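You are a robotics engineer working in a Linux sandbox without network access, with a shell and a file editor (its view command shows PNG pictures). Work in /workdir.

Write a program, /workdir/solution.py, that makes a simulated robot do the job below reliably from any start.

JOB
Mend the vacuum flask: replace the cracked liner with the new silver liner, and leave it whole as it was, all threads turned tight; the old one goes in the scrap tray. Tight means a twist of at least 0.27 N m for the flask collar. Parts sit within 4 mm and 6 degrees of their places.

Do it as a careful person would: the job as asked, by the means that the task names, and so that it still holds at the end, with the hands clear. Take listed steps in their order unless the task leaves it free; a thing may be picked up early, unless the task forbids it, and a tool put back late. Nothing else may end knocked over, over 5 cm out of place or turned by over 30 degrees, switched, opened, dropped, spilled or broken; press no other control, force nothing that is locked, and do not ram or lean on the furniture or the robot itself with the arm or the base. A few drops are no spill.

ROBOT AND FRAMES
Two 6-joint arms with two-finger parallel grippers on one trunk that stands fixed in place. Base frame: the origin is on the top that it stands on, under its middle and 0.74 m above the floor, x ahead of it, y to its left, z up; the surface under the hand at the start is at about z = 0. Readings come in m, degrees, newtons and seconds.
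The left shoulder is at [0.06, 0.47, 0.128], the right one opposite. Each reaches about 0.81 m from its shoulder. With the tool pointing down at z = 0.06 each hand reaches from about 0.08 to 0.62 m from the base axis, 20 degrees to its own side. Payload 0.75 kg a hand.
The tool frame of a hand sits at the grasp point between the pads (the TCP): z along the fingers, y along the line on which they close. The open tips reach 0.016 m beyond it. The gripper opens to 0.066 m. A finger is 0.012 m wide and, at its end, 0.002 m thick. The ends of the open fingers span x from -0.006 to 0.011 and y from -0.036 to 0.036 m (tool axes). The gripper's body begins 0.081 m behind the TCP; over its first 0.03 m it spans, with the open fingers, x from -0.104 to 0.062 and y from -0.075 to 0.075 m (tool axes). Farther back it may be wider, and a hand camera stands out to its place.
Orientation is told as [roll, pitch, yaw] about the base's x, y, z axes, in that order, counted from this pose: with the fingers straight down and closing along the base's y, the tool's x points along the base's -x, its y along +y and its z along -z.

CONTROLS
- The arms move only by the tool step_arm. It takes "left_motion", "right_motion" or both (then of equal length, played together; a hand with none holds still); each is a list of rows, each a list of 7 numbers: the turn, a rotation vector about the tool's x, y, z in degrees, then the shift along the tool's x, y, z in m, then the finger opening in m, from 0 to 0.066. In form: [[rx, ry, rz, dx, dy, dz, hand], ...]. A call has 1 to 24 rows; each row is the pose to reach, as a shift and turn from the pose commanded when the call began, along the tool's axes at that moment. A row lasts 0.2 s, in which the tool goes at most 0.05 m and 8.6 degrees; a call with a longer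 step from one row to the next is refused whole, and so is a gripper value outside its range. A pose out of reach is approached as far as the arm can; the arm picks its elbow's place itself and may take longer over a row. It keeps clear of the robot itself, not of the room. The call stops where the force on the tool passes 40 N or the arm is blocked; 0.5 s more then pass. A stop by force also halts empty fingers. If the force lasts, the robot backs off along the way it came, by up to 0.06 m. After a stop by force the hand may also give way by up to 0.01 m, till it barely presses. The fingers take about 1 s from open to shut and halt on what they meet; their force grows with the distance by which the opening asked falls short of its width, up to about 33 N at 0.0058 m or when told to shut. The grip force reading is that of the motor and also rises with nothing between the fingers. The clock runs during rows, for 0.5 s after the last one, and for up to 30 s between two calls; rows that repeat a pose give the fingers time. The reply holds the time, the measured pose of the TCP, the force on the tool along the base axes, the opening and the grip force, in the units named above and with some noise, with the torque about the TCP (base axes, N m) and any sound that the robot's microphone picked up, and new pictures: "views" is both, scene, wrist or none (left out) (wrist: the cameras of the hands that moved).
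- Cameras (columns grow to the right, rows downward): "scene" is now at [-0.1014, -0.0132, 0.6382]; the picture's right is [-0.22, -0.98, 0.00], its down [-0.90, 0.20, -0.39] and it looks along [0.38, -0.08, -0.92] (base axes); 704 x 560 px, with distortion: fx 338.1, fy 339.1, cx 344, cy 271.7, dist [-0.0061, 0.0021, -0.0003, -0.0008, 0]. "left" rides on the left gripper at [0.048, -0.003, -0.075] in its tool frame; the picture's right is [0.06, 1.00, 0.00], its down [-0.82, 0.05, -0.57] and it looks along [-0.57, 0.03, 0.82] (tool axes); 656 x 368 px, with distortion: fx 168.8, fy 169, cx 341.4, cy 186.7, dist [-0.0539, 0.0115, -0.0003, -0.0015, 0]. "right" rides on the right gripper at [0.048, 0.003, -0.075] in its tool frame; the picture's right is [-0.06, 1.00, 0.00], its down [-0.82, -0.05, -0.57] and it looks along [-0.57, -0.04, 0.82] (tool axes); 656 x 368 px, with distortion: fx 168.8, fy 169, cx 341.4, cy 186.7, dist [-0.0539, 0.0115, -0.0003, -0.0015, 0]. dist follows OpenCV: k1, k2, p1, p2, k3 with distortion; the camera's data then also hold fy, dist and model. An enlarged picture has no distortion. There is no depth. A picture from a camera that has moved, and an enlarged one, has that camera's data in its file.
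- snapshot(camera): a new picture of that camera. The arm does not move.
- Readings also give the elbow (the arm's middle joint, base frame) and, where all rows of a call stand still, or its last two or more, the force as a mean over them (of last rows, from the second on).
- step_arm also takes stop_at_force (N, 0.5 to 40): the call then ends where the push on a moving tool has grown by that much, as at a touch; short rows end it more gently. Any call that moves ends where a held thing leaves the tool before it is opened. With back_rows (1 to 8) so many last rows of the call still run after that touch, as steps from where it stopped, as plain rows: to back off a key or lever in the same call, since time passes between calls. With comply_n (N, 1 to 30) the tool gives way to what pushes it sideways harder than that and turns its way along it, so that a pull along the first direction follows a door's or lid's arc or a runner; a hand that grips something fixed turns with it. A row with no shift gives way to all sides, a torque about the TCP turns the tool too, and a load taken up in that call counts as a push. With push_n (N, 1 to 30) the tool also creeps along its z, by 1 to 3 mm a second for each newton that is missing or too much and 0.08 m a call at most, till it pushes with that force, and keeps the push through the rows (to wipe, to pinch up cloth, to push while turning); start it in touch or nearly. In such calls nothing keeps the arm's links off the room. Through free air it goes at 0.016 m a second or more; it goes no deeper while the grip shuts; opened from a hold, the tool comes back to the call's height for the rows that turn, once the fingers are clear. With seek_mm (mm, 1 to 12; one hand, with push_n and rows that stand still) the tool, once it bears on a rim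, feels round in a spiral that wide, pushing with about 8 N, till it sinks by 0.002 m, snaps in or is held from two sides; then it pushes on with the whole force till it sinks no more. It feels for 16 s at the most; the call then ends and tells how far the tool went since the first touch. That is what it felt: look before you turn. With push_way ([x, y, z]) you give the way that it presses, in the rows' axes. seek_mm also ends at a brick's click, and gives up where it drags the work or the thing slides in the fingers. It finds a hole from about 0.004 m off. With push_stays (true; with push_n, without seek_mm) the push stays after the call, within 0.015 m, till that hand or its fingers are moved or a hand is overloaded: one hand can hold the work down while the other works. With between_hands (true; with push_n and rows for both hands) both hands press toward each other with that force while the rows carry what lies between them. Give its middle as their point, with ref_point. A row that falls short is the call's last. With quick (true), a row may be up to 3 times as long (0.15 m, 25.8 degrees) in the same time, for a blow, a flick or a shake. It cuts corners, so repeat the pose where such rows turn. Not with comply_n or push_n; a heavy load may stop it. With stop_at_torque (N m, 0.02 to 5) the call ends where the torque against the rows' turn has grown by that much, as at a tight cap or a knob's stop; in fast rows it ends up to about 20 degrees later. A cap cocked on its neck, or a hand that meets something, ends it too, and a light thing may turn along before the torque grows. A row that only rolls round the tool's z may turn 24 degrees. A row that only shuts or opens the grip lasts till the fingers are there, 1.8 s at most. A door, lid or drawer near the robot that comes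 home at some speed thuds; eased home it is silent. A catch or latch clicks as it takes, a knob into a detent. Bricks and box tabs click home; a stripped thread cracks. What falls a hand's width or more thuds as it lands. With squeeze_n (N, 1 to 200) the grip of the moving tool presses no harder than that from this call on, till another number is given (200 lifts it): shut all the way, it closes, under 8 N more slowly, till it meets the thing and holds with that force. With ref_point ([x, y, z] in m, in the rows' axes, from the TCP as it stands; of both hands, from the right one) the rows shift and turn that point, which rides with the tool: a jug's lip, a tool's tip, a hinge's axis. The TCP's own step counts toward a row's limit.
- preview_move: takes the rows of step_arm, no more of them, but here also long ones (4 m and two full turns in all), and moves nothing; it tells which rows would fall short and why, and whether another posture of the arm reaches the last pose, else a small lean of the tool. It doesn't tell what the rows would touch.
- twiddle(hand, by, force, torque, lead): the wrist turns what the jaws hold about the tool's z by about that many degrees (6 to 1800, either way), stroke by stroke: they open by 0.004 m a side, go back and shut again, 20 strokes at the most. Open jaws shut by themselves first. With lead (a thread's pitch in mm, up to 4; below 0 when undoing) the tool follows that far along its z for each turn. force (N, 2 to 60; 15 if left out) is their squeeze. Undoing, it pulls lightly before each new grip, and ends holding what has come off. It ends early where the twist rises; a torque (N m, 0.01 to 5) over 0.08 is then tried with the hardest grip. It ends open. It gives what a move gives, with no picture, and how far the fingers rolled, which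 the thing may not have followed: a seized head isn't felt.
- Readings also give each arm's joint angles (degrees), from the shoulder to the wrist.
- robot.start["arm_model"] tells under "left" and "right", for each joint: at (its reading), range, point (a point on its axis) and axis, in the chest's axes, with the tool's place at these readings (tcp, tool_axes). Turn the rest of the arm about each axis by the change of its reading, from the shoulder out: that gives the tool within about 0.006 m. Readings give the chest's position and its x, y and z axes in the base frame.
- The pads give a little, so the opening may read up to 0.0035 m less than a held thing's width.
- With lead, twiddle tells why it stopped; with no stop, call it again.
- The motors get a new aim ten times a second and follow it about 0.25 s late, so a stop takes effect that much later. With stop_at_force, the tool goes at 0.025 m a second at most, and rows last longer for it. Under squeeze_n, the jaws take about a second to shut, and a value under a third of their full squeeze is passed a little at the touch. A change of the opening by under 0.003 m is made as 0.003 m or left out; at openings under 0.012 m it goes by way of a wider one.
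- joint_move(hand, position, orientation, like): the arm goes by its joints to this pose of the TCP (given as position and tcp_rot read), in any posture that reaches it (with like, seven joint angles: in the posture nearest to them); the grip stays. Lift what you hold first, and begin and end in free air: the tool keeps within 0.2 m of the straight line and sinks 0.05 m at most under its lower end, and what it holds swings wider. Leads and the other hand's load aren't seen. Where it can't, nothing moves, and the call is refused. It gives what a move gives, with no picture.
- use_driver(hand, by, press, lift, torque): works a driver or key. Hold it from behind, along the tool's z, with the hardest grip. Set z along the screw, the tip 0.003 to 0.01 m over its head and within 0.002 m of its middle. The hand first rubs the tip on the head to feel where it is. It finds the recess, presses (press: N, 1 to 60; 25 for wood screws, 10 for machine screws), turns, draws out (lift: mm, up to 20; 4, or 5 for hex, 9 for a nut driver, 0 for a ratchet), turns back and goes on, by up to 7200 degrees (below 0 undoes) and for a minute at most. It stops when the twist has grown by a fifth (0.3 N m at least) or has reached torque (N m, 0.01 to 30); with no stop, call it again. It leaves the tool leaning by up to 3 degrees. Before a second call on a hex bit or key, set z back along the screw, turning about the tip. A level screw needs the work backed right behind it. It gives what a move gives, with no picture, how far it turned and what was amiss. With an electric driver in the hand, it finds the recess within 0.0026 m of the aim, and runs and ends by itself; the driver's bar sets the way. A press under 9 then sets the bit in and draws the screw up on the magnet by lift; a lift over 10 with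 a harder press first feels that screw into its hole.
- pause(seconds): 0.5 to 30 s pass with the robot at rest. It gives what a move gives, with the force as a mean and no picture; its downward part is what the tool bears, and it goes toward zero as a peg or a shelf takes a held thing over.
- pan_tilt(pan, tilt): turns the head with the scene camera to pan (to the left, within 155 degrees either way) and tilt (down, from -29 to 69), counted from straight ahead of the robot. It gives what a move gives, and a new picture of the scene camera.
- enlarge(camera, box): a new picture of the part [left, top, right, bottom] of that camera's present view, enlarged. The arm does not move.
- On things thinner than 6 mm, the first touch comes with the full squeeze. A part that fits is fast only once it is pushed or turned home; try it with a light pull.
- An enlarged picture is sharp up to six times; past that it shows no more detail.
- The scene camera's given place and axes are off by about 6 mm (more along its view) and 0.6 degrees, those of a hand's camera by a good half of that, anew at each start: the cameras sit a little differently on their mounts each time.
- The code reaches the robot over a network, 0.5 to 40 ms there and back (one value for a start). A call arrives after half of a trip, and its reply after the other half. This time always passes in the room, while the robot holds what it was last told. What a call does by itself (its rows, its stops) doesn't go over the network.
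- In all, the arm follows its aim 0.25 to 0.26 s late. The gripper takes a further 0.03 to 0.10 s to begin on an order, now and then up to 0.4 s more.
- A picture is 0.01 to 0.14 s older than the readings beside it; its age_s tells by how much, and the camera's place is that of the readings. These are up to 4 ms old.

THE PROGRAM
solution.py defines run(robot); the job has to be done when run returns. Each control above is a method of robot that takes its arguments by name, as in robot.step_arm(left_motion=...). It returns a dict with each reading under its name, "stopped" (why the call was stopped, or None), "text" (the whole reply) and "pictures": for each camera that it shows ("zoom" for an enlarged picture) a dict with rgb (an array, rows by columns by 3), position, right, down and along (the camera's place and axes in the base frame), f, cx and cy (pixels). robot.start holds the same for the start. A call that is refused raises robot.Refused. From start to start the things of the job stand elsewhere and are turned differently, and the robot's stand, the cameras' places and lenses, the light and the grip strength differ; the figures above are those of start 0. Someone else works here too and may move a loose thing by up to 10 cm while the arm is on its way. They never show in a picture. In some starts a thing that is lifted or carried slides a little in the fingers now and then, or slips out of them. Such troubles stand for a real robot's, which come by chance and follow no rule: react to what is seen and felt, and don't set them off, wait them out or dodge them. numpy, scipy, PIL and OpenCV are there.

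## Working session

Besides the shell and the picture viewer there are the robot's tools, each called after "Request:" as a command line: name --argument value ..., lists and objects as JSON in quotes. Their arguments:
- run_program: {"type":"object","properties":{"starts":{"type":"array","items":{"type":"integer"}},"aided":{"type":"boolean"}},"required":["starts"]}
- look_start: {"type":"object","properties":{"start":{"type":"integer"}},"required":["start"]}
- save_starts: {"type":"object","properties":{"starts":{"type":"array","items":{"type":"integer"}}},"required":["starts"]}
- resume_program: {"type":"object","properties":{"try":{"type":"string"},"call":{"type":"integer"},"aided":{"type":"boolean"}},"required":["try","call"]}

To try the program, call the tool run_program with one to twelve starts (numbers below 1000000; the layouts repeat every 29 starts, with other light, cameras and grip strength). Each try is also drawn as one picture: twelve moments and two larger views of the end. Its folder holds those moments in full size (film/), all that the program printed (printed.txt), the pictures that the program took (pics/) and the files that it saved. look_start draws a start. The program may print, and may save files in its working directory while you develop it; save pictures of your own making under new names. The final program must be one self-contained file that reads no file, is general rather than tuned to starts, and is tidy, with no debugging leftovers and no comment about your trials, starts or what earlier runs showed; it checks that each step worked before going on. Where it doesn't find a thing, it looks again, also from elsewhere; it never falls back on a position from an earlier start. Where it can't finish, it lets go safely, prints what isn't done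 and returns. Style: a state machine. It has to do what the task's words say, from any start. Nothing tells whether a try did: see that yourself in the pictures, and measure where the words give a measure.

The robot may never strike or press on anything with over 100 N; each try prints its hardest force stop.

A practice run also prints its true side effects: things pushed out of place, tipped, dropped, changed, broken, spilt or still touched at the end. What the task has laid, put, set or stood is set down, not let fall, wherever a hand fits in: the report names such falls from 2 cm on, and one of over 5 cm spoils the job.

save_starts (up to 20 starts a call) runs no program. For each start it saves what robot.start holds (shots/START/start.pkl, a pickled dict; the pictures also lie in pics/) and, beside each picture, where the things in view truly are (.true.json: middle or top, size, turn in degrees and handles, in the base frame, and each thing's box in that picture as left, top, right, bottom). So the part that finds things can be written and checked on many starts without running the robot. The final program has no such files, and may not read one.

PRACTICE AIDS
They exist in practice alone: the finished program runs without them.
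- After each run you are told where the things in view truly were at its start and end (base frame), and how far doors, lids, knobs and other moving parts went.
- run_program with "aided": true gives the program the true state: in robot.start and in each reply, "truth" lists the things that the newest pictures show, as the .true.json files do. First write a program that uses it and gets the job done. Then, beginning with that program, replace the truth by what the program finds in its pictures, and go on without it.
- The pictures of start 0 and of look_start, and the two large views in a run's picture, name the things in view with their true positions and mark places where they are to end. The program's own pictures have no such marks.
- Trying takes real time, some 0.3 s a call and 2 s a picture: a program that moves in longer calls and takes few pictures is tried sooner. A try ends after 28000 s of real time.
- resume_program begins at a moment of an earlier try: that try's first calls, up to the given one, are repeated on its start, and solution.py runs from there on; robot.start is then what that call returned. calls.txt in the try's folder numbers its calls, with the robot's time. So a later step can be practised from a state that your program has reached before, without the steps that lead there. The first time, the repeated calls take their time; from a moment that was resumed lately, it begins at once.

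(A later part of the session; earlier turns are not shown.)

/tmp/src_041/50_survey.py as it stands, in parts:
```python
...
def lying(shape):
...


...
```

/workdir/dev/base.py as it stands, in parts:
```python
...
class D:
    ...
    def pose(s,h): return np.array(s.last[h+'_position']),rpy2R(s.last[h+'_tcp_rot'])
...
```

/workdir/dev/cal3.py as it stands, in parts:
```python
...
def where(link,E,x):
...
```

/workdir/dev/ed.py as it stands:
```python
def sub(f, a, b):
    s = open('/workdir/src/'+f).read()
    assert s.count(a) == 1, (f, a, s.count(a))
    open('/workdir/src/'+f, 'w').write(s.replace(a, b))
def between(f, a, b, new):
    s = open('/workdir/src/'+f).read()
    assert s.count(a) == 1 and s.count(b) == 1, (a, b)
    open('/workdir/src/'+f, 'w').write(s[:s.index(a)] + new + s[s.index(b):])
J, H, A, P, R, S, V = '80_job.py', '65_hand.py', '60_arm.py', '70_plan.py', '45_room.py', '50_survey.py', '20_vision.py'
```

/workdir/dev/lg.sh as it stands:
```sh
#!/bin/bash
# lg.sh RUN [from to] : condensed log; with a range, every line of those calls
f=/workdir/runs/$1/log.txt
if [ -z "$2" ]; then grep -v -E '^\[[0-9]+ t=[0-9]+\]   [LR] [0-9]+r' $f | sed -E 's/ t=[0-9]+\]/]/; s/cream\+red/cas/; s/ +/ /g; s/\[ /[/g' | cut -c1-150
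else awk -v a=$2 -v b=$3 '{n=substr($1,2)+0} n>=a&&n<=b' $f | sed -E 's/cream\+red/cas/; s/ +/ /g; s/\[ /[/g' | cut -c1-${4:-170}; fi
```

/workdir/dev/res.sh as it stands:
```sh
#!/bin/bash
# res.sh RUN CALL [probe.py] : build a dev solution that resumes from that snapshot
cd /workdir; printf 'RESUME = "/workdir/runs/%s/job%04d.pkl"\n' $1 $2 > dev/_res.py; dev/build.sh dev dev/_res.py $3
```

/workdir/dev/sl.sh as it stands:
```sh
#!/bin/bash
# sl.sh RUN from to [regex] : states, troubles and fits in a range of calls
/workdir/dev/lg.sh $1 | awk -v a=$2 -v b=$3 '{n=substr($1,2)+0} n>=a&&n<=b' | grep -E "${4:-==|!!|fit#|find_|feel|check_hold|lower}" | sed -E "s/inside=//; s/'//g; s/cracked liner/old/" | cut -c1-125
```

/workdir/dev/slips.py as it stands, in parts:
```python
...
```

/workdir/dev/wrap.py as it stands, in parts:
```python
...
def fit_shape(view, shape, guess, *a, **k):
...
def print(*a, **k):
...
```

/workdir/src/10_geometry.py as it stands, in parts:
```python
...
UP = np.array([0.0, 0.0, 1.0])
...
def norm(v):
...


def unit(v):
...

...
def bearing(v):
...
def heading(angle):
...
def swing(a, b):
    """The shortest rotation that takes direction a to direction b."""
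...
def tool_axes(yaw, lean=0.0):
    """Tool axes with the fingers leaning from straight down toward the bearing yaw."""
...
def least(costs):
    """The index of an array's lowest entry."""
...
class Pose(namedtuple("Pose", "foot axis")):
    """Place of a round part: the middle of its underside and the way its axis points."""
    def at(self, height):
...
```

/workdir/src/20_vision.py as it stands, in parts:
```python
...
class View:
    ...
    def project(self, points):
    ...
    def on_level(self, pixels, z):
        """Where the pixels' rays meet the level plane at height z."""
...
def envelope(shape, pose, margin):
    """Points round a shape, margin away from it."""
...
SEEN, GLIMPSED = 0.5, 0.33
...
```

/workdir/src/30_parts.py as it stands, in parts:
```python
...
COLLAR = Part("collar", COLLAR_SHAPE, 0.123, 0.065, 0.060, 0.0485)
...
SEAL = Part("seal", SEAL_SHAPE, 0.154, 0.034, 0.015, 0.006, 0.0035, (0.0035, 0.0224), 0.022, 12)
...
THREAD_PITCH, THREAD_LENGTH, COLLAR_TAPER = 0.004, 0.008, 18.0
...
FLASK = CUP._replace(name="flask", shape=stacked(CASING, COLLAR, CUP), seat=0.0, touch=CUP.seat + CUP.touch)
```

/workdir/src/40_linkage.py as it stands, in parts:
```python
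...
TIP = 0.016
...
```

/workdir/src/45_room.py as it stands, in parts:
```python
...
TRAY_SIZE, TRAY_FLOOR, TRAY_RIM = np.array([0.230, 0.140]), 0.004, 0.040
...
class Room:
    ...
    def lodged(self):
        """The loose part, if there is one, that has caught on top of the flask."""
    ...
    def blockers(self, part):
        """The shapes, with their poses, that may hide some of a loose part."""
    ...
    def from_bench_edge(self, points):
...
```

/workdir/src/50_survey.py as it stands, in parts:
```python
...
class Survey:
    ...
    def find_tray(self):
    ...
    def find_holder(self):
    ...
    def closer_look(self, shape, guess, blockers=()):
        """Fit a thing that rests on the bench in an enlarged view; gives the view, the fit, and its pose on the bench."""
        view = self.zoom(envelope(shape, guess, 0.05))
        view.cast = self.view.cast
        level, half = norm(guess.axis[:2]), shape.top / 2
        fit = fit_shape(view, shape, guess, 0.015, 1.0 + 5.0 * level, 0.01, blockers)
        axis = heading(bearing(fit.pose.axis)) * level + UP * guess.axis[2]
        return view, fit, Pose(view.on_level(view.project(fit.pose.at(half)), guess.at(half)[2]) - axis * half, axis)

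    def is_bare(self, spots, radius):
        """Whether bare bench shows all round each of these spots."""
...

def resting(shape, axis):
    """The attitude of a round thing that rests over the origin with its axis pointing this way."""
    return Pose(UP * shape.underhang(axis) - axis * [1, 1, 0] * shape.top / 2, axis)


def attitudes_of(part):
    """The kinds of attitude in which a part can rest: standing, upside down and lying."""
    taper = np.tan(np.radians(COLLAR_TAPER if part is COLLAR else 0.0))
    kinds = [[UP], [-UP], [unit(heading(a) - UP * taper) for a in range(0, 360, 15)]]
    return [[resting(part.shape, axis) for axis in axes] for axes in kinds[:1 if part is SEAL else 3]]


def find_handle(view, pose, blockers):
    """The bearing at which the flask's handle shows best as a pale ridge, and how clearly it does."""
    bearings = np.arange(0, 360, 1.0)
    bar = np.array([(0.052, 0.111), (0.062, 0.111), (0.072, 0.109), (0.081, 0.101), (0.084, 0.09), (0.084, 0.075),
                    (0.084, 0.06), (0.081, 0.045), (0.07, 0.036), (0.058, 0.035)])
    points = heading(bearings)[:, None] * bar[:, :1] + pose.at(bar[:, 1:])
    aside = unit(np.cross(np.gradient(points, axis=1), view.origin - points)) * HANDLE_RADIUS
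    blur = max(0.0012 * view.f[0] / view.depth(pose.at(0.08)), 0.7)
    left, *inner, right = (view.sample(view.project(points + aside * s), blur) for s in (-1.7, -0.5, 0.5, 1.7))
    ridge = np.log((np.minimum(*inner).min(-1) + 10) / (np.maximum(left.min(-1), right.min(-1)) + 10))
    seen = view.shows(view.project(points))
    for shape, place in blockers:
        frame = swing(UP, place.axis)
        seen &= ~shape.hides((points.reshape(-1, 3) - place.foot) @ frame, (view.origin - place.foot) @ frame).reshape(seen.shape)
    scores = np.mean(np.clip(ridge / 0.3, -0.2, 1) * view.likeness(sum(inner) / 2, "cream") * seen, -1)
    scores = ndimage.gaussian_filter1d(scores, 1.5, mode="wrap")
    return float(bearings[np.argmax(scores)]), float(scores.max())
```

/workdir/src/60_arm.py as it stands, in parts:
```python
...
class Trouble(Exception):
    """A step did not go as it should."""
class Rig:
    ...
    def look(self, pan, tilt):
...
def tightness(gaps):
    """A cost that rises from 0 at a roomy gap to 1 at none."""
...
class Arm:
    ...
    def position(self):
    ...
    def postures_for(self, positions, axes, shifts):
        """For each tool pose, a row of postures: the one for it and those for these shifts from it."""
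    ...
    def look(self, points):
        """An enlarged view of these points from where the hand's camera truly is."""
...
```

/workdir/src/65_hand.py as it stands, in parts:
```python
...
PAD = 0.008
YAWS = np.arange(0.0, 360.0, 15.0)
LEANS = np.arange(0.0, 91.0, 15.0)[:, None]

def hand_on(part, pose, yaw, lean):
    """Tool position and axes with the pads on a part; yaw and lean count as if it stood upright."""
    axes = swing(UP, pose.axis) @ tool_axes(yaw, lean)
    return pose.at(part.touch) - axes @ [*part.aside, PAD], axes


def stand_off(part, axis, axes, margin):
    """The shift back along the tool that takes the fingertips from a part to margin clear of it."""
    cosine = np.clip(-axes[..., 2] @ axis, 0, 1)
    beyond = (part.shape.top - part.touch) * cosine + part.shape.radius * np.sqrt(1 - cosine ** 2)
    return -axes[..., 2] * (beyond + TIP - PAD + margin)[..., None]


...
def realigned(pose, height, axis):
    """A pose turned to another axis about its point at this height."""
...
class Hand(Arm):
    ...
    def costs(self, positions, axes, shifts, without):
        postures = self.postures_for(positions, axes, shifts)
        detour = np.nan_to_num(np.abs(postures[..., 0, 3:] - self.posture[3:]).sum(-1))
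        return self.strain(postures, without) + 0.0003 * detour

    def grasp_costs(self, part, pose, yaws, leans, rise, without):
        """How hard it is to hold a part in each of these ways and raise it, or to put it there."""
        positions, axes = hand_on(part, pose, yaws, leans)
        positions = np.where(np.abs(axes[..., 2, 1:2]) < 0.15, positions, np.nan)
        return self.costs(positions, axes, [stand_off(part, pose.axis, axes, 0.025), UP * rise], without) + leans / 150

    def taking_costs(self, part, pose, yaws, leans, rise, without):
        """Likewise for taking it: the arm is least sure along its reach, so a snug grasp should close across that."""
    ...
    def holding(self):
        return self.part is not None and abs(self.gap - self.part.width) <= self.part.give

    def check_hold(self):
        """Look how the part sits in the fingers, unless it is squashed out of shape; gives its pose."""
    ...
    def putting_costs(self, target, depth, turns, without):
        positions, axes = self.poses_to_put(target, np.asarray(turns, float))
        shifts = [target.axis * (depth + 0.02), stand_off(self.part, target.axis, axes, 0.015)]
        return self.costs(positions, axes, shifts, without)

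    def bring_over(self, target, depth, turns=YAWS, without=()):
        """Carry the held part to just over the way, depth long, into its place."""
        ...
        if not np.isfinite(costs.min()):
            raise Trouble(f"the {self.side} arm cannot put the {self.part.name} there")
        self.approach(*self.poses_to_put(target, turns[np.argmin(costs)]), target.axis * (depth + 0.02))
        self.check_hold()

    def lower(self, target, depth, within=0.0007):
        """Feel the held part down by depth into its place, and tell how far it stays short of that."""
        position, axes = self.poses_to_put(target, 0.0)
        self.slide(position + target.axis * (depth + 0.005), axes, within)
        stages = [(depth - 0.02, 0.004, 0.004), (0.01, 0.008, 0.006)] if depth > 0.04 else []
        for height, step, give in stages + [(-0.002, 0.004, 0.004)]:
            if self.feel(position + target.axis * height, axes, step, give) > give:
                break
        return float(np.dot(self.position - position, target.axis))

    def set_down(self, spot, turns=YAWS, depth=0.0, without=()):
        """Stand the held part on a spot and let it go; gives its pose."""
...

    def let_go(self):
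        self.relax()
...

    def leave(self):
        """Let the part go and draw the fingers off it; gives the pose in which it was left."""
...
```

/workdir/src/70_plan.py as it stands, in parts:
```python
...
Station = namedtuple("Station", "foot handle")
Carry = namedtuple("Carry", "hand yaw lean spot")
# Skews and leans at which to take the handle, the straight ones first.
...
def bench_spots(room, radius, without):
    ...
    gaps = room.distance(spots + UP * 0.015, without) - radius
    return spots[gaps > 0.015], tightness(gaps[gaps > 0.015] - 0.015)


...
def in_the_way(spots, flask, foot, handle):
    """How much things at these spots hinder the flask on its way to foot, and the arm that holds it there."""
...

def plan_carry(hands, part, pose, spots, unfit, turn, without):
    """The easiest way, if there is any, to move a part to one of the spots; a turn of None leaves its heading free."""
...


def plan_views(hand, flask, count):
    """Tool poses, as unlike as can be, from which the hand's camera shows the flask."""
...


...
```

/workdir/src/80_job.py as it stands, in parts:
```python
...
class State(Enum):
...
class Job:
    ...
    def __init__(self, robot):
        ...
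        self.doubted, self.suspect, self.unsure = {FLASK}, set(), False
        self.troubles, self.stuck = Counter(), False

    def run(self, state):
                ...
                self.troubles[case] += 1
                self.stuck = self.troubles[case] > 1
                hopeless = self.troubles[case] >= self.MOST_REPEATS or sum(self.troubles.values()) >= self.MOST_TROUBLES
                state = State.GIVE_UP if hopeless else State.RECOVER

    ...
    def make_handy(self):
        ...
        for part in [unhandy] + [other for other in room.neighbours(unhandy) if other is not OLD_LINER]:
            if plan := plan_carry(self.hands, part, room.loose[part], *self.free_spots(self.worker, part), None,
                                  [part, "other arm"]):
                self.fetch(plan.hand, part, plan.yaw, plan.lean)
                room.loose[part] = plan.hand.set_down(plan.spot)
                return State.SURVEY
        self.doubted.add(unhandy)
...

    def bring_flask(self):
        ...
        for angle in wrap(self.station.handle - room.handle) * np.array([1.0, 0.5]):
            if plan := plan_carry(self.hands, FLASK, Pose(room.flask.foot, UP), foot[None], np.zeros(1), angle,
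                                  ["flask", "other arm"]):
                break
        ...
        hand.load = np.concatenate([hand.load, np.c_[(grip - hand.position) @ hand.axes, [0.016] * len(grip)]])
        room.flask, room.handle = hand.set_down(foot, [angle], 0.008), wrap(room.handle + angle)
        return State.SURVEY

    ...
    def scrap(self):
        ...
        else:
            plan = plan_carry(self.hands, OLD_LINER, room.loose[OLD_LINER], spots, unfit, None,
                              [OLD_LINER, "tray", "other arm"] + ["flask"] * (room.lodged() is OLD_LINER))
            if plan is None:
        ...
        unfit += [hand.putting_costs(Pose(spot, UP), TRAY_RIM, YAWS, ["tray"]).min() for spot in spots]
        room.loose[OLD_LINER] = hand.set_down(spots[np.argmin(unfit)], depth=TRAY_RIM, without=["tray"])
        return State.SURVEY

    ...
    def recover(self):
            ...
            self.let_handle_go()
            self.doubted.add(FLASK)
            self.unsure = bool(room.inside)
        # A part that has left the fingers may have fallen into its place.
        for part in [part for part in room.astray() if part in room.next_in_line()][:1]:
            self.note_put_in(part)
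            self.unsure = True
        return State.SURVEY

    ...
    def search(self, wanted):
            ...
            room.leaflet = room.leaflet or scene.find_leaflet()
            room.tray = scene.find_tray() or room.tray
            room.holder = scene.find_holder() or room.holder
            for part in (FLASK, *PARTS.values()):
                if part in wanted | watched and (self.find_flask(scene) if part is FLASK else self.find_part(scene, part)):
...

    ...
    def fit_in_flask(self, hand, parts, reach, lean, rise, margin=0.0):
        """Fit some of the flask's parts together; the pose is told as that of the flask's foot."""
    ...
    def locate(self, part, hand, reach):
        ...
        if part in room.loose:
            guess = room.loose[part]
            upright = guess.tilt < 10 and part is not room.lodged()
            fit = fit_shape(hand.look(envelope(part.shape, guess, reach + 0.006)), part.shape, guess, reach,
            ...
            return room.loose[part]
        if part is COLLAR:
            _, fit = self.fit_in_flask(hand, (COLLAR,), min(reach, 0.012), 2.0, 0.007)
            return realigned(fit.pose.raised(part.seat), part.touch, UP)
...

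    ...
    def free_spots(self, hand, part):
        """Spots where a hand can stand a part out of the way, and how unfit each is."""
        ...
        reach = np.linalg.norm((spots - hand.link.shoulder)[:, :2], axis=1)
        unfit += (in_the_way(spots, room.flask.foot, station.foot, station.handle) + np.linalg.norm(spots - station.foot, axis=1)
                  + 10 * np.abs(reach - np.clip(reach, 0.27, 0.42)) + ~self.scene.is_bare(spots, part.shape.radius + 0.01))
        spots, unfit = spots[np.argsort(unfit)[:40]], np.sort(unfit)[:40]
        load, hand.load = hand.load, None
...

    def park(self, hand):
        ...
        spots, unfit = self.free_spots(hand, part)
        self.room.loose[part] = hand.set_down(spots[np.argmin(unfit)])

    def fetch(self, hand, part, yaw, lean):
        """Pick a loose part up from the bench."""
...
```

```bash
cd /workdir; cat > /tmp/e.py <<'E'
exec(open('/workdir/dev/ed.py').read())
sub(S,'''        level, half = norm(guess.axis[:2]), shape.top / 2
        fit = fit_shape(view, shape, guess, 0.015, 1.0 + 5.0 * level, 0.01, blockers)
        axis = heading(bearing(fit.pose.axis)) * level + UP * guess.axis[2]
        return view, fit, Pose(view.on_level(view.project(fit.pose.at(half)), guess.at(half)[2]) - axis * half, axis)
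''','''        fit = fit_shape(view, shape, guess, 0.015, 1.0 + 5.0 * norm(guess.axis[:2]), 0.01, blockers)
        return view, fit, levelled(view, fit.pose, guess, shape.top / 2)
''')
sub(S,'''def resting(shape, axis):''','''def levelled(view, pose, like, height):
    """A fitted pose given the slope and level of another, so that its point at this height still shows where it did."""
    axis = heading(bearing(pose.axis)) * norm(like.axis[:2]) + UP * like.axis[2]
    return Pose(view.on_level(view.project(pose.at(height)), like.at(height)[2]) - axis * height, axis)


def renewed(known, seen):
    """A patch as it is seen now, unless that lies too far from where it was."""
    return seen if seen and (known is None or norm(seen.middle - known.middle) < 0.15) else known


def resting(shape, axis):''')
sub(J,'''            room.tray = scene.find_tray() or room.tray
            room.holder = scene.find_holder() or room.holder
''','''            if scene is self.scene or room.tray is None:
                room.tray, room.holder = renewed(room.tray, scene.find_tray()), renewed(room.holder, scene.find_holder())
''')
between(J,'''            guess = room.loose[part]
            upright =''','''        if part is COLLAR:
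            _, fit = self.fit_in_flask(hand, (COLLAR,)''','''            guess, lodged = room.loose[part], part is room.lodged()
            view = hand.look(envelope(part.shape, guess, reach + 0.006))
            fit = fit_shape(view, part.shape, guess, reach, 5.0 if lodged or guess.tilt > 10 else 1.5, 0.003 + reach / 3,
                            room.blockers(part))
            if fit.support < SEEN:
                self.doubted.add(part)
                raise Trouble(f"the {part.name} is not where it should be")
            if lodged:
                room.loose[part] = fit.pose
            elif guess.tilt > 10:
                # Seen from the side, a part tells little of its distance; the bench does.
                room.loose[part] = levelled(view, fit.pose, guess, part.touch)
            else:
                room.loose[part] = realigned(fit.pose, part.touch, UP)
            return room.loose[part]
''')
sub(J,'''        self.troubles, self.stuck = Counter(), False
''','''        # How often each step has gone wrong, and the state of the last one if that was not its first time.
        self.troubles, self.stuck = Counter(), None
''')
sub(J,'''                self.stuck = self.troubles[case] > 1
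''','''                self.stuck = state if self.troubles[case] > 1 else None
''')
sub(J,'''            self.doubted.add(FLASK)
            self.unsure = bool(room.inside)
''','''            self.doubted.add(FLASK)
        if self.stuck in (State.STEADY, State.TAKE_OFF, State.SCRAP, State.PUT_ON, State.FASTEN):
            self.unsure = bool(room.inside)
        elif self.stuck is State.INSPECT:
            self.unsure = False
''')
sub(H,'abs(self.gap - self.part.width) <= self.part.give','abs(self.gap - self.part.width) <= 1.4 * self.part.give')
sub(P,'''    return spots[gaps > 0.015], tightness(gaps[gaps > 0.015] - 0.015)''','''    return spots[gaps > 0.015], tightness(gaps[gaps > 0.015] - 0.015)''')
sub(J,'''        unfit += (in_the_way(spots, room.flask.foot, station.foot, station.handle) + np.linalg.norm(spots - station.foot, axis=1)
                  + 10 * np.abs(reach - np.clip(reach, 0.27, 0.42)) + ~self.scene.is_bare(spots, part.shape.radius + 0.01))
''','''        unfit += in_the_way(spots, room.flask.foot, station.foot, station.handle) + np.linalg.norm(spots - station.foot, axis=1)
        unfit += 10 * np.abs(reach - np.clip(reach, 0.27, 0.42)) + 2 * np.maximum(0.12 - room.from_bench_edge(spots), 0)
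        unfit += ~self.scene.is_bare(spots, part.shape.radius + 0.01)
''')
E
python3 /tmp/e.py
cat > dev/p_one.py <<'E'
def PROBE(job):
    try:
        job.make_handy()
    except Trouble as e:
        print("trouble", e)
E
dev/res.sh 058_start89 39 dev/p_one.py
```

```text
2535 solution.py
```

Request:
resume_program --try "runs/058_start89" --call 39 --aided true

```text
start 89: the program ran to its end; ended at 144 s after 33 calls; force stops 0; side effects: none; picture: runs/059_start89/film.png
truly, at the start (base frame, m): flask casing middle [0.253, 0.017, 0.068], turned -43.0 degrees; new silver liner middle [0.065, -0.222, 0.032], turned 178.0 degrees; flask collar middle [0.234, 0.034, 0.157], turned -43.0 degrees; flask cup middle [0.234, 0.034, 0.194], turned -43.0 degrees; scrap top [0.056, 0.189, 0.004], turned -82.0 degrees; leaflet middle [0.47, 0.081, 0.133], turned -96.0 degrees; scrap tray middle [0.056, 0.189, 0.02], turned -82.0 degrees; liner holder middle [0.202, -0.25, 0.02], turned -90.0 degrees
truly, at the end (base frame, m): flask casing middle [0.253, 0.017, 0.068], turned -43.0 degrees; new silver liner middle [0.335, -0.201, 0.088], turned -16.0 degrees; flask collar middle [0.234, 0.034, 0.157], turned -43.0 degrees; flask cup middle [0.234, 0.034, 0.194], turned -43.0 degrees; scrap top [0.056, 0.189, 0.004], turned -82.0 degrees; liner holder middle [0.202, -0.25, 0.02], turned -90.0 degrees; leaflet middle [0.47, 0.081, 0.133], turned -96.0 degrees
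```

```bash
cd /workdir; dev/sl.sh 059_start89 39 100; dev/lg.sh 059_start89 39 72 130 | grep "squeeze" | sed -E 's/q=\[[^]]*\]//'; grep -h "check_hold new liner" runs/05[3478]_*/log.txt | awk '{print}' | grep -E "tilt \[ ?-?[1-9][0-9]" | sed -E 's/.*touch@//' | head -20 | tr '\n' ';'
```

```text
[39] == MAKE_HANDY [old, seal, collar, cork, cup]
[41] fit#19 None top=[68.7 -128.7 10.1] d=[-1.8 4.9 -21.9] ax=[1.9 57.2] sup=0.66 sc=0.65
[43] fit#20 None top=[67.4 -126.9 25.9] d=[-1.6 -1.7 -6.1] ax=[2. 57.3] sup=0.78 sc=0.63
[53] > feel short -0.5 off [0.6 -0.4 -0.3]
[56] fit#21 None top=[69.5 -126.6 40.4] d=[2. -1. -5.5] ax=[2.7 57.2] sup=0.69 sc=0.56
[56] > check_hold new liner touch@[-0.6 -1.4 13.2] tilt [-48.4 -0.7]
[59] fit#22 None top=[340.1 -201.8 195.7] d=[1. -0.6 -0.3] ax=[1.4 -0.3] sup=0.82 sc=0.65
[59] > check_hold new liner touch@[-0.8 -1.4 14.1] tilt [-48.9 -0.4]
[62] > feel short 2.4 off [0.8 0.9 2.5]
[62] > lower short 0.5 target [340. -200. 0.]
[72] > feel short 1.2 off [1.7 0.7 -0.5]
[54 t=113] R 1r p=[68.6 -141.5 35.3]  F=[1.2, 2.4, 5.8] Mz=-0.01 gap=34.7/34 {'squeeze_n': 200} 
[64 t=132] R 1r p=[330.7 -187.2 166.2]  F=[1.2, 1.1, -1.1] Mz=0.12 gap=66.0/0 {'squeeze_n': 20
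[0.5 0.6 7.3] tilt [-47.4   0.6];[2.6 0.4 8.8] tilt [-53.7   0.6];[ 1.   0.5 10.1] tilt [-51.4   1. ];[ 2.2 -0.8  6.2] tilt [-48.4  -0.6];[ 2.  -1.2  6.1] tilt [-49.1  -0.6];[ 3.1 -0.6  7.6] tilt [-49.1  -0.3];[ 3.3 -0.7  7.8] tilt [-49.5  -0. ];[1.4 1.2 7.2] tilt [-47.5   0.7];[0.8 0.9 8.1] tilt [-47.4   1.2];[ 4.9 -1.9 -2.8] tilt [-54.   -0.8];
```

```bash
cd /workdir; sed -n 49,53p src/10_geometry.py; sed -n 90,101p src/10_geometry.py; cat > /tmp/e.py <<'E'
exec(open('/workdir/dev/ed.py').read())
sub(H,'''    """Tool position and axes with the pads on a part; yaw and lean count as if it stood upright."""
    axes = swing(UP, pose.axis) @ tool_axes(yaw, lean)
    return pose.at(part.touch) - axes @ [*part.aside, PAD], axes
''','''    """Tool position and axes with the pads on a part, clear of the bench; yaw and lean count as if it stood upright."""
    axes = swing(UP, pose.axis) @ tool_axes(yaw, lean)
    return np.maximum(pose.at(part.touch) - axes @ [*part.aside, PAD], [-np.inf, -np.inf, TIP + 0.003]), axes
''')
sub(H,'''    cosine = np.clip(-axes[..., 2] @ axis, 0, 1)
    beyond = (part.shape.top - part.touch) * cosine + part.shape.radius * np.sqrt(1 - cosine ** 2)
''','''    cosine = np.clip(-axes[..., 2] @ axis, -1, 1)
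    beyond = (part.shape.top * (cosine > 0) - part.touch) * cosine + part.shape.radius * np.sqrt(1 - cosine ** 2)
''')
sub(H,'''LEANS = np.arange(0.0, 91.0, 15.0)[:, None]''','''LEANS = np.arange(0.0, 151.0, 15.0)[:, None]''')
sub(H,'''        postures = self.postures_for(positions, axes, shifts)
''','''        """How hard each tool pose is, with these shifts from it; the fingers have to close level."""
        postures = self.postures_for(np.where(np.abs(axes[..., 2, 1:2]) < 0.2, positions, np.nan), axes, shifts)
''')
sub(H,'''        positions = np.where(np.abs(axes[..., 2, 1:2]) < 0.15, positions, np.nan)
''','')
sub(H,'''[target.axis * (depth + 0.02), stand_off''','''[UP * (depth + 0.02), stand_off''')
sub(H,'''turns[np.argmin(costs)]), target.axis * (depth + 0.02))''','''turns[np.argmin(costs)]), UP * (depth + 0.02))''')
sub(H,'position + target.axis * (depth + 0.005)','position + UP * (depth + 0.005)')
sub(H,'position + target.axis * height','position + UP * height')
sub(H,'return float(np.dot(self.position - position, target.axis))','return self.position[2] - position[2]')
between(H,'''    def set_down(self''','''    def let_go(self''','''    def set_down(self, target, turns=YAWS, depth=0.0, without=()):
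        """Rest the held part in a pose and let it go; gives the pose in which it was left."""
        self.bring_over(target, depth, turns, without)
        if self.lower(target, depth, within=0.003) > 0.008 and self.check_hold().foot[2] > target.foot[2] + 0.005:
            raise Trouble(f"the {self.part.name} does not come down on its place")
        return realigned(self.leave(), 0.0, target.axis)

''')
sub(P,'"hand yaw lean spot"','"hand yaw lean target"')
between(P,'''def plan_carry(''','''def plan_views(''','''def plan_carry(hands, part, pose, spots, unfit, without, turn=None, attitude=Pose(np.zeros(3), UP)):
    """The easiest way, if there is any, to move a part to one of the spots; a turn of None leaves its heading free."""
    yaws, plans = bearing(pose.axis) + YAWS, []
    for hand in hands:
        taking = hand.taking_costs(part, pose, yaws, LEANS, 0.04, without)
        setting = hand.grasp_costs(part, Pose(spots[:, None, None] + attitude.foot, attitude.axis),
                                   bearing(attitude.axis) + YAWS[::2] if turn is None else yaws + turn, LEANS, 0.04, without)
        total = taking + (setting.min(-1, keepdims=True) if turn is None else setting) + unfit[:, None, None]
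        spot, lean, yaw = least(total)
        plans.append((total.min(), Carry(hand, yaws[yaw], LEANS[lean, 0], Pose(spots[spot] + attitude.foot, attitude.axis))))
    cost, plan = min(plans, key=lambda entry: entry[0])
    return plan if np.isfinite(cost) else None


''')
sub(J,'''            if plan := plan_carry(self.hands, part, room.loose[part], *self.free_spots(self.worker, part), None,
                                  [part, "other arm"]):
                self.fetch(plan.hand, part, plan.yaw, plan.lean)
                room.loose[part] = plan.hand.set_down(plan.spot)
''','''            pose = room.loose[part]
            # No grasp turns it right over: what is upside down is first laid on its side.
            attitude = lying(part, bearing(self.worker.link.shoulder - pose.foot)) if pose.tilt > 170 else resting(part.shape, UP)
            if plan := plan_carry(self.hands, part, pose, *self.free_spots(self.worker, part), [part, "other arm"],
                                  attitude=attitude):
                self.fetch(plan.hand, part, plan.yaw, plan.lean)
                room.loose[part] = plan.hand.set_down(plan.target)
''')
sub(J,'''foot[None], np.zeros(1), angle,
                                  ["flask", "other arm"]):''','''foot[None], np.zeros(1),
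                                  ["flask", "other arm"], angle):''')
sub(J,'hand.set_down(foot, [angle], 0.008)','hand.set_down(plan.target, [angle], 0.008)')
sub(J,'spots, unfit, None,\n','spots, unfit,\n')
sub(J,'hand.set_down(spots[np.argmin(unfit)], depth=TRAY_RIM','hand.set_down(Pose(spots[np.argmin(unfit)], UP), depth=TRAY_RIM')
sub(J,'hand.set_down(spots[np.argmin(unfit)])','hand.set_down(Pose(spots[np.argmin(unfit)], UP))')
between(S,'''def attitudes_of(part):''','''def find_handle(''','''def lying(part, toward):
    """The attitude of a part that lies on its side, with its top toward this bearing."""
    return resting(part.shape, unit(heading(toward) - UP * np.tan(np.radians(COLLAR_TAPER if part is COLLAR else 0.0))))


def attitudes_of(part):
    """The kinds of attitude in which a part can rest: standing, upside down and lying."""
    kinds = [[resting(part.shape, UP)], [resting(part.shape, -UP)], [lying(part, a) for a in range(0, 360, 15)]]
    return kinds[:1 if part is SEAL else 3]


''')
E
python3 /tmp/e.py
cat > dev/p_one.py <<'E'
def PROBE(job):
    state = State.SURVEY
    job.stuck = None
    for _ in range(16):
        try:
            state = getattr(job, state.name.lower())()
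        except Trouble as e:
            print("trouble", e); state = State.RECOVER
        if state is State.STEADY: break
E
dev/res.sh 057_start72 698 dev/p_one.py
```

```text
def swing(a, b):
    """The shortest rotation that takes direction a to direction b."""
    return turn(unit(np.cross(a, b) + [1e-11, 0, 0]) * angle_between(a, b))


class Pose(namedtuple("Pose", "foot axis")):
    """Place of a round part: the middle of its underside and the way its axis points."""

    def at(self, height):
        return self.foot + self.axis * height

    def raised(self, height):
        return Pose(self.at(height), self.axis)

    @property
    def tilt(self):
        return angle_between(self.axis, UP)
2546 solution.py
```

Request:
resume_program --try "runs/057_start72" --call 698 --aided true

```text
start 72: the program ran to its end; ended at 1315 s after 125 calls; force stops 0; side effects: none; picture: runs/060_start72/film.png
truly, at the start (base frame, m): flask casing middle [0.114, 0.03, 0.068], turned 81.0 degrees; new silver liner middle [-0.023, 0.141, 0.088], turned 81.0 degrees; flask collar middle [0.11, 0.005, 0.157], turned 81.0 degrees; flask cup middle [0.11, 0.005, 0.194], turned 81.0 degrees; scrap top [0.18, -0.225, 0.004], turned 95.0 degrees; scrap tray middle [0.18, -0.225, 0.02], turned 95.0 degrees
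truly, at the end (base frame, m): flask casing middle [0.139, 0.126, 0.068], turned -73.0 degrees; new silver liner middle [0.131, 0.151, 0.1], turned 67.0 degrees; cork middle [-0.065, 0.22, 0.017], turned -136.0 degrees; flask collar middle [0.132, 0.151, 0.157], turned 74.0 degrees; flask cup middle [0.236, 0.301, 0.024], turned -33.0 degrees; cracked liner middle [0.198, -0.22, 0.092], turned -91.0 degrees; scrap top [0.18, -0.225, 0.004], turned 95.0 degrees; scrap tray middle [0.18, -0.225, 0.02], turned 95.0 degrees; liner holder middle [0.048, 0.3, 0.02], turned 90.0 degrees; red sign middle [0.206, -0.78, 0.09], turned 90.0 degrees
trouble neither arm can get at the cork
```

```bash
cd /workdir && wc -l src/* && dev/sl.sh 060_start72 698 900 | tail -40
```

```text
    19 src/00_head.py
   101 src/10_geometry.py
   380 src/20_vision.py
    32 src/25_fingers.py
    56 src/30_parts.py
    87 src/40_linkage.py
   101 src/45_room.py
   235 src/50_survey.py
   400 src/60_arm.py
   194 src/65_hand.py
   110 src/70_plan.py
   699 src/80_job.py
  2414 total
[772] fit#110 red top=[240.9 305.8 37.2] d=[1.2 7.5 -9.8] ax=[0.3 0.3] sup=0.91 sc=0.92
[772] > find_part cup True [239.7 298.3 0. ]
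[772] == MAKE_HANDY [new liner, seal, collar]
[772] !! TROUBLE neither arm can get at the cork
[772] == RECOVER [new liner, seal, collar]
[782] == SURVEY [new liner, seal, collar]
[786] fit#111 cas+orange+cream top=[133. 152.7 182.2] d=[2.9 4.2 -8.3] ax=[-0.4 -0.5] sup=0.64 sc=0.66
[786] > find_flask True [130.1 148.5 0.5] 289.0
[787] fit#112 tarnish top=[197. -218.9 170.7] d=[-3.9 -1.1 -11.3] ax=[-0.4 -0.4] sup=0.83 sc=0.78
[787] > find_part old True [200.8 -217.7 6. ]
[788] fit#113 cork top=[-76.1 236. 13. ] d=[0.2 1.3 -4. ] ax=[-39.4 41.6] sup=0.91 sc=0.86
[788] > find_part cork True [-51.6 208.5 17. ]
[789] fit#114 red top=[241. 305.9 37.1] d=[1.3 7.6 -10. ] ax=[0.4 0.4] sup=0.90 sc=0.92
[789] > find_part cup True [239.7 298.3 0. ]
[789] == MAKE_HANDY [new liner, seal, collar]
[789] !! TROUBLE neither arm can get at the cork
[789] == RECOVER [new liner, seal, collar]
[799] == SURVEY [new liner, seal, collar]
[803] fit#115 cas+orange+cream top=[133. 152.7 182.2] d=[2.9 4.2 -8.3] ax=[-0.4 -0.5] sup=0.63 sc=0.66
[803] > find_flask True [130.1 148.5 0.5] 289.0
[804] fit#116 tarnish top=[197. -218.9 170.7] d=[-3.9 -1.1 -11.3] ax=[-0.4 -0.4] sup=0.83 sc=0.77
[804] > find_part old True [200.8 -217.7 6. ]
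[805] fit#117 cork top=[-76.1 236. 13. ] d=[0.2 1.3 -4. ] ax=[-39.3 41.6] sup=0.91 sc=0.86
[805] > find_part cork True [-51.6 208.5 17. ]
[806] fit#118 red top=[240.9 305.8 37.2] d=[1.2 7.5 -9.8] ax=[0.4 0.4] sup=0.91 sc=0.92
[806] > find_part cup True [239.7 298.3 0. ]
[806] == MAKE_HANDY [new liner, seal, collar]
[806] !! TROUBLE neither arm can get at the cork
[806] == RECOVER [new liner, seal, collar]
[816] == SURVEY [new liner, seal, collar]
[820] fit#119 cas+orange+cream top=[133. 152.7 182.2] d=[2.9 4.2 -8.3] ax=[-0.4 -0.5] sup=0.65 sc=0.67
[820] > find_flask True [130.1 148.5 0.5] 289.0
[821] fit#120 tarnish top=[197. -218.9 170.7] d=[-3.9 -1.1 -11.3] ax=[-0.4 -0.4] sup=0.83 sc=0.77
[821] > find_part old True [200.8 -217.7 6. ]
[822] fit#121 cork top=[-76.1 236. 12.7] d=[0.2 1.4 -4.3] ax=[-39.4 41.6] sup=0.92 sc=0.87
[822] > find_part cork True [-51.6 208.5 17. ]
[823] fit#122 red top=[241.2 306. 36.9] d=[1.5 7.7 -10.1] ax=[0.5 0.5] sup=0.89 sc=0.91
[823] > find_part cup True [239.7 298.3 0. ]
[823] == MAKE_HANDY [new liner, seal, collar]
[823] !! TROUBLE neither arm can get at the cork
```

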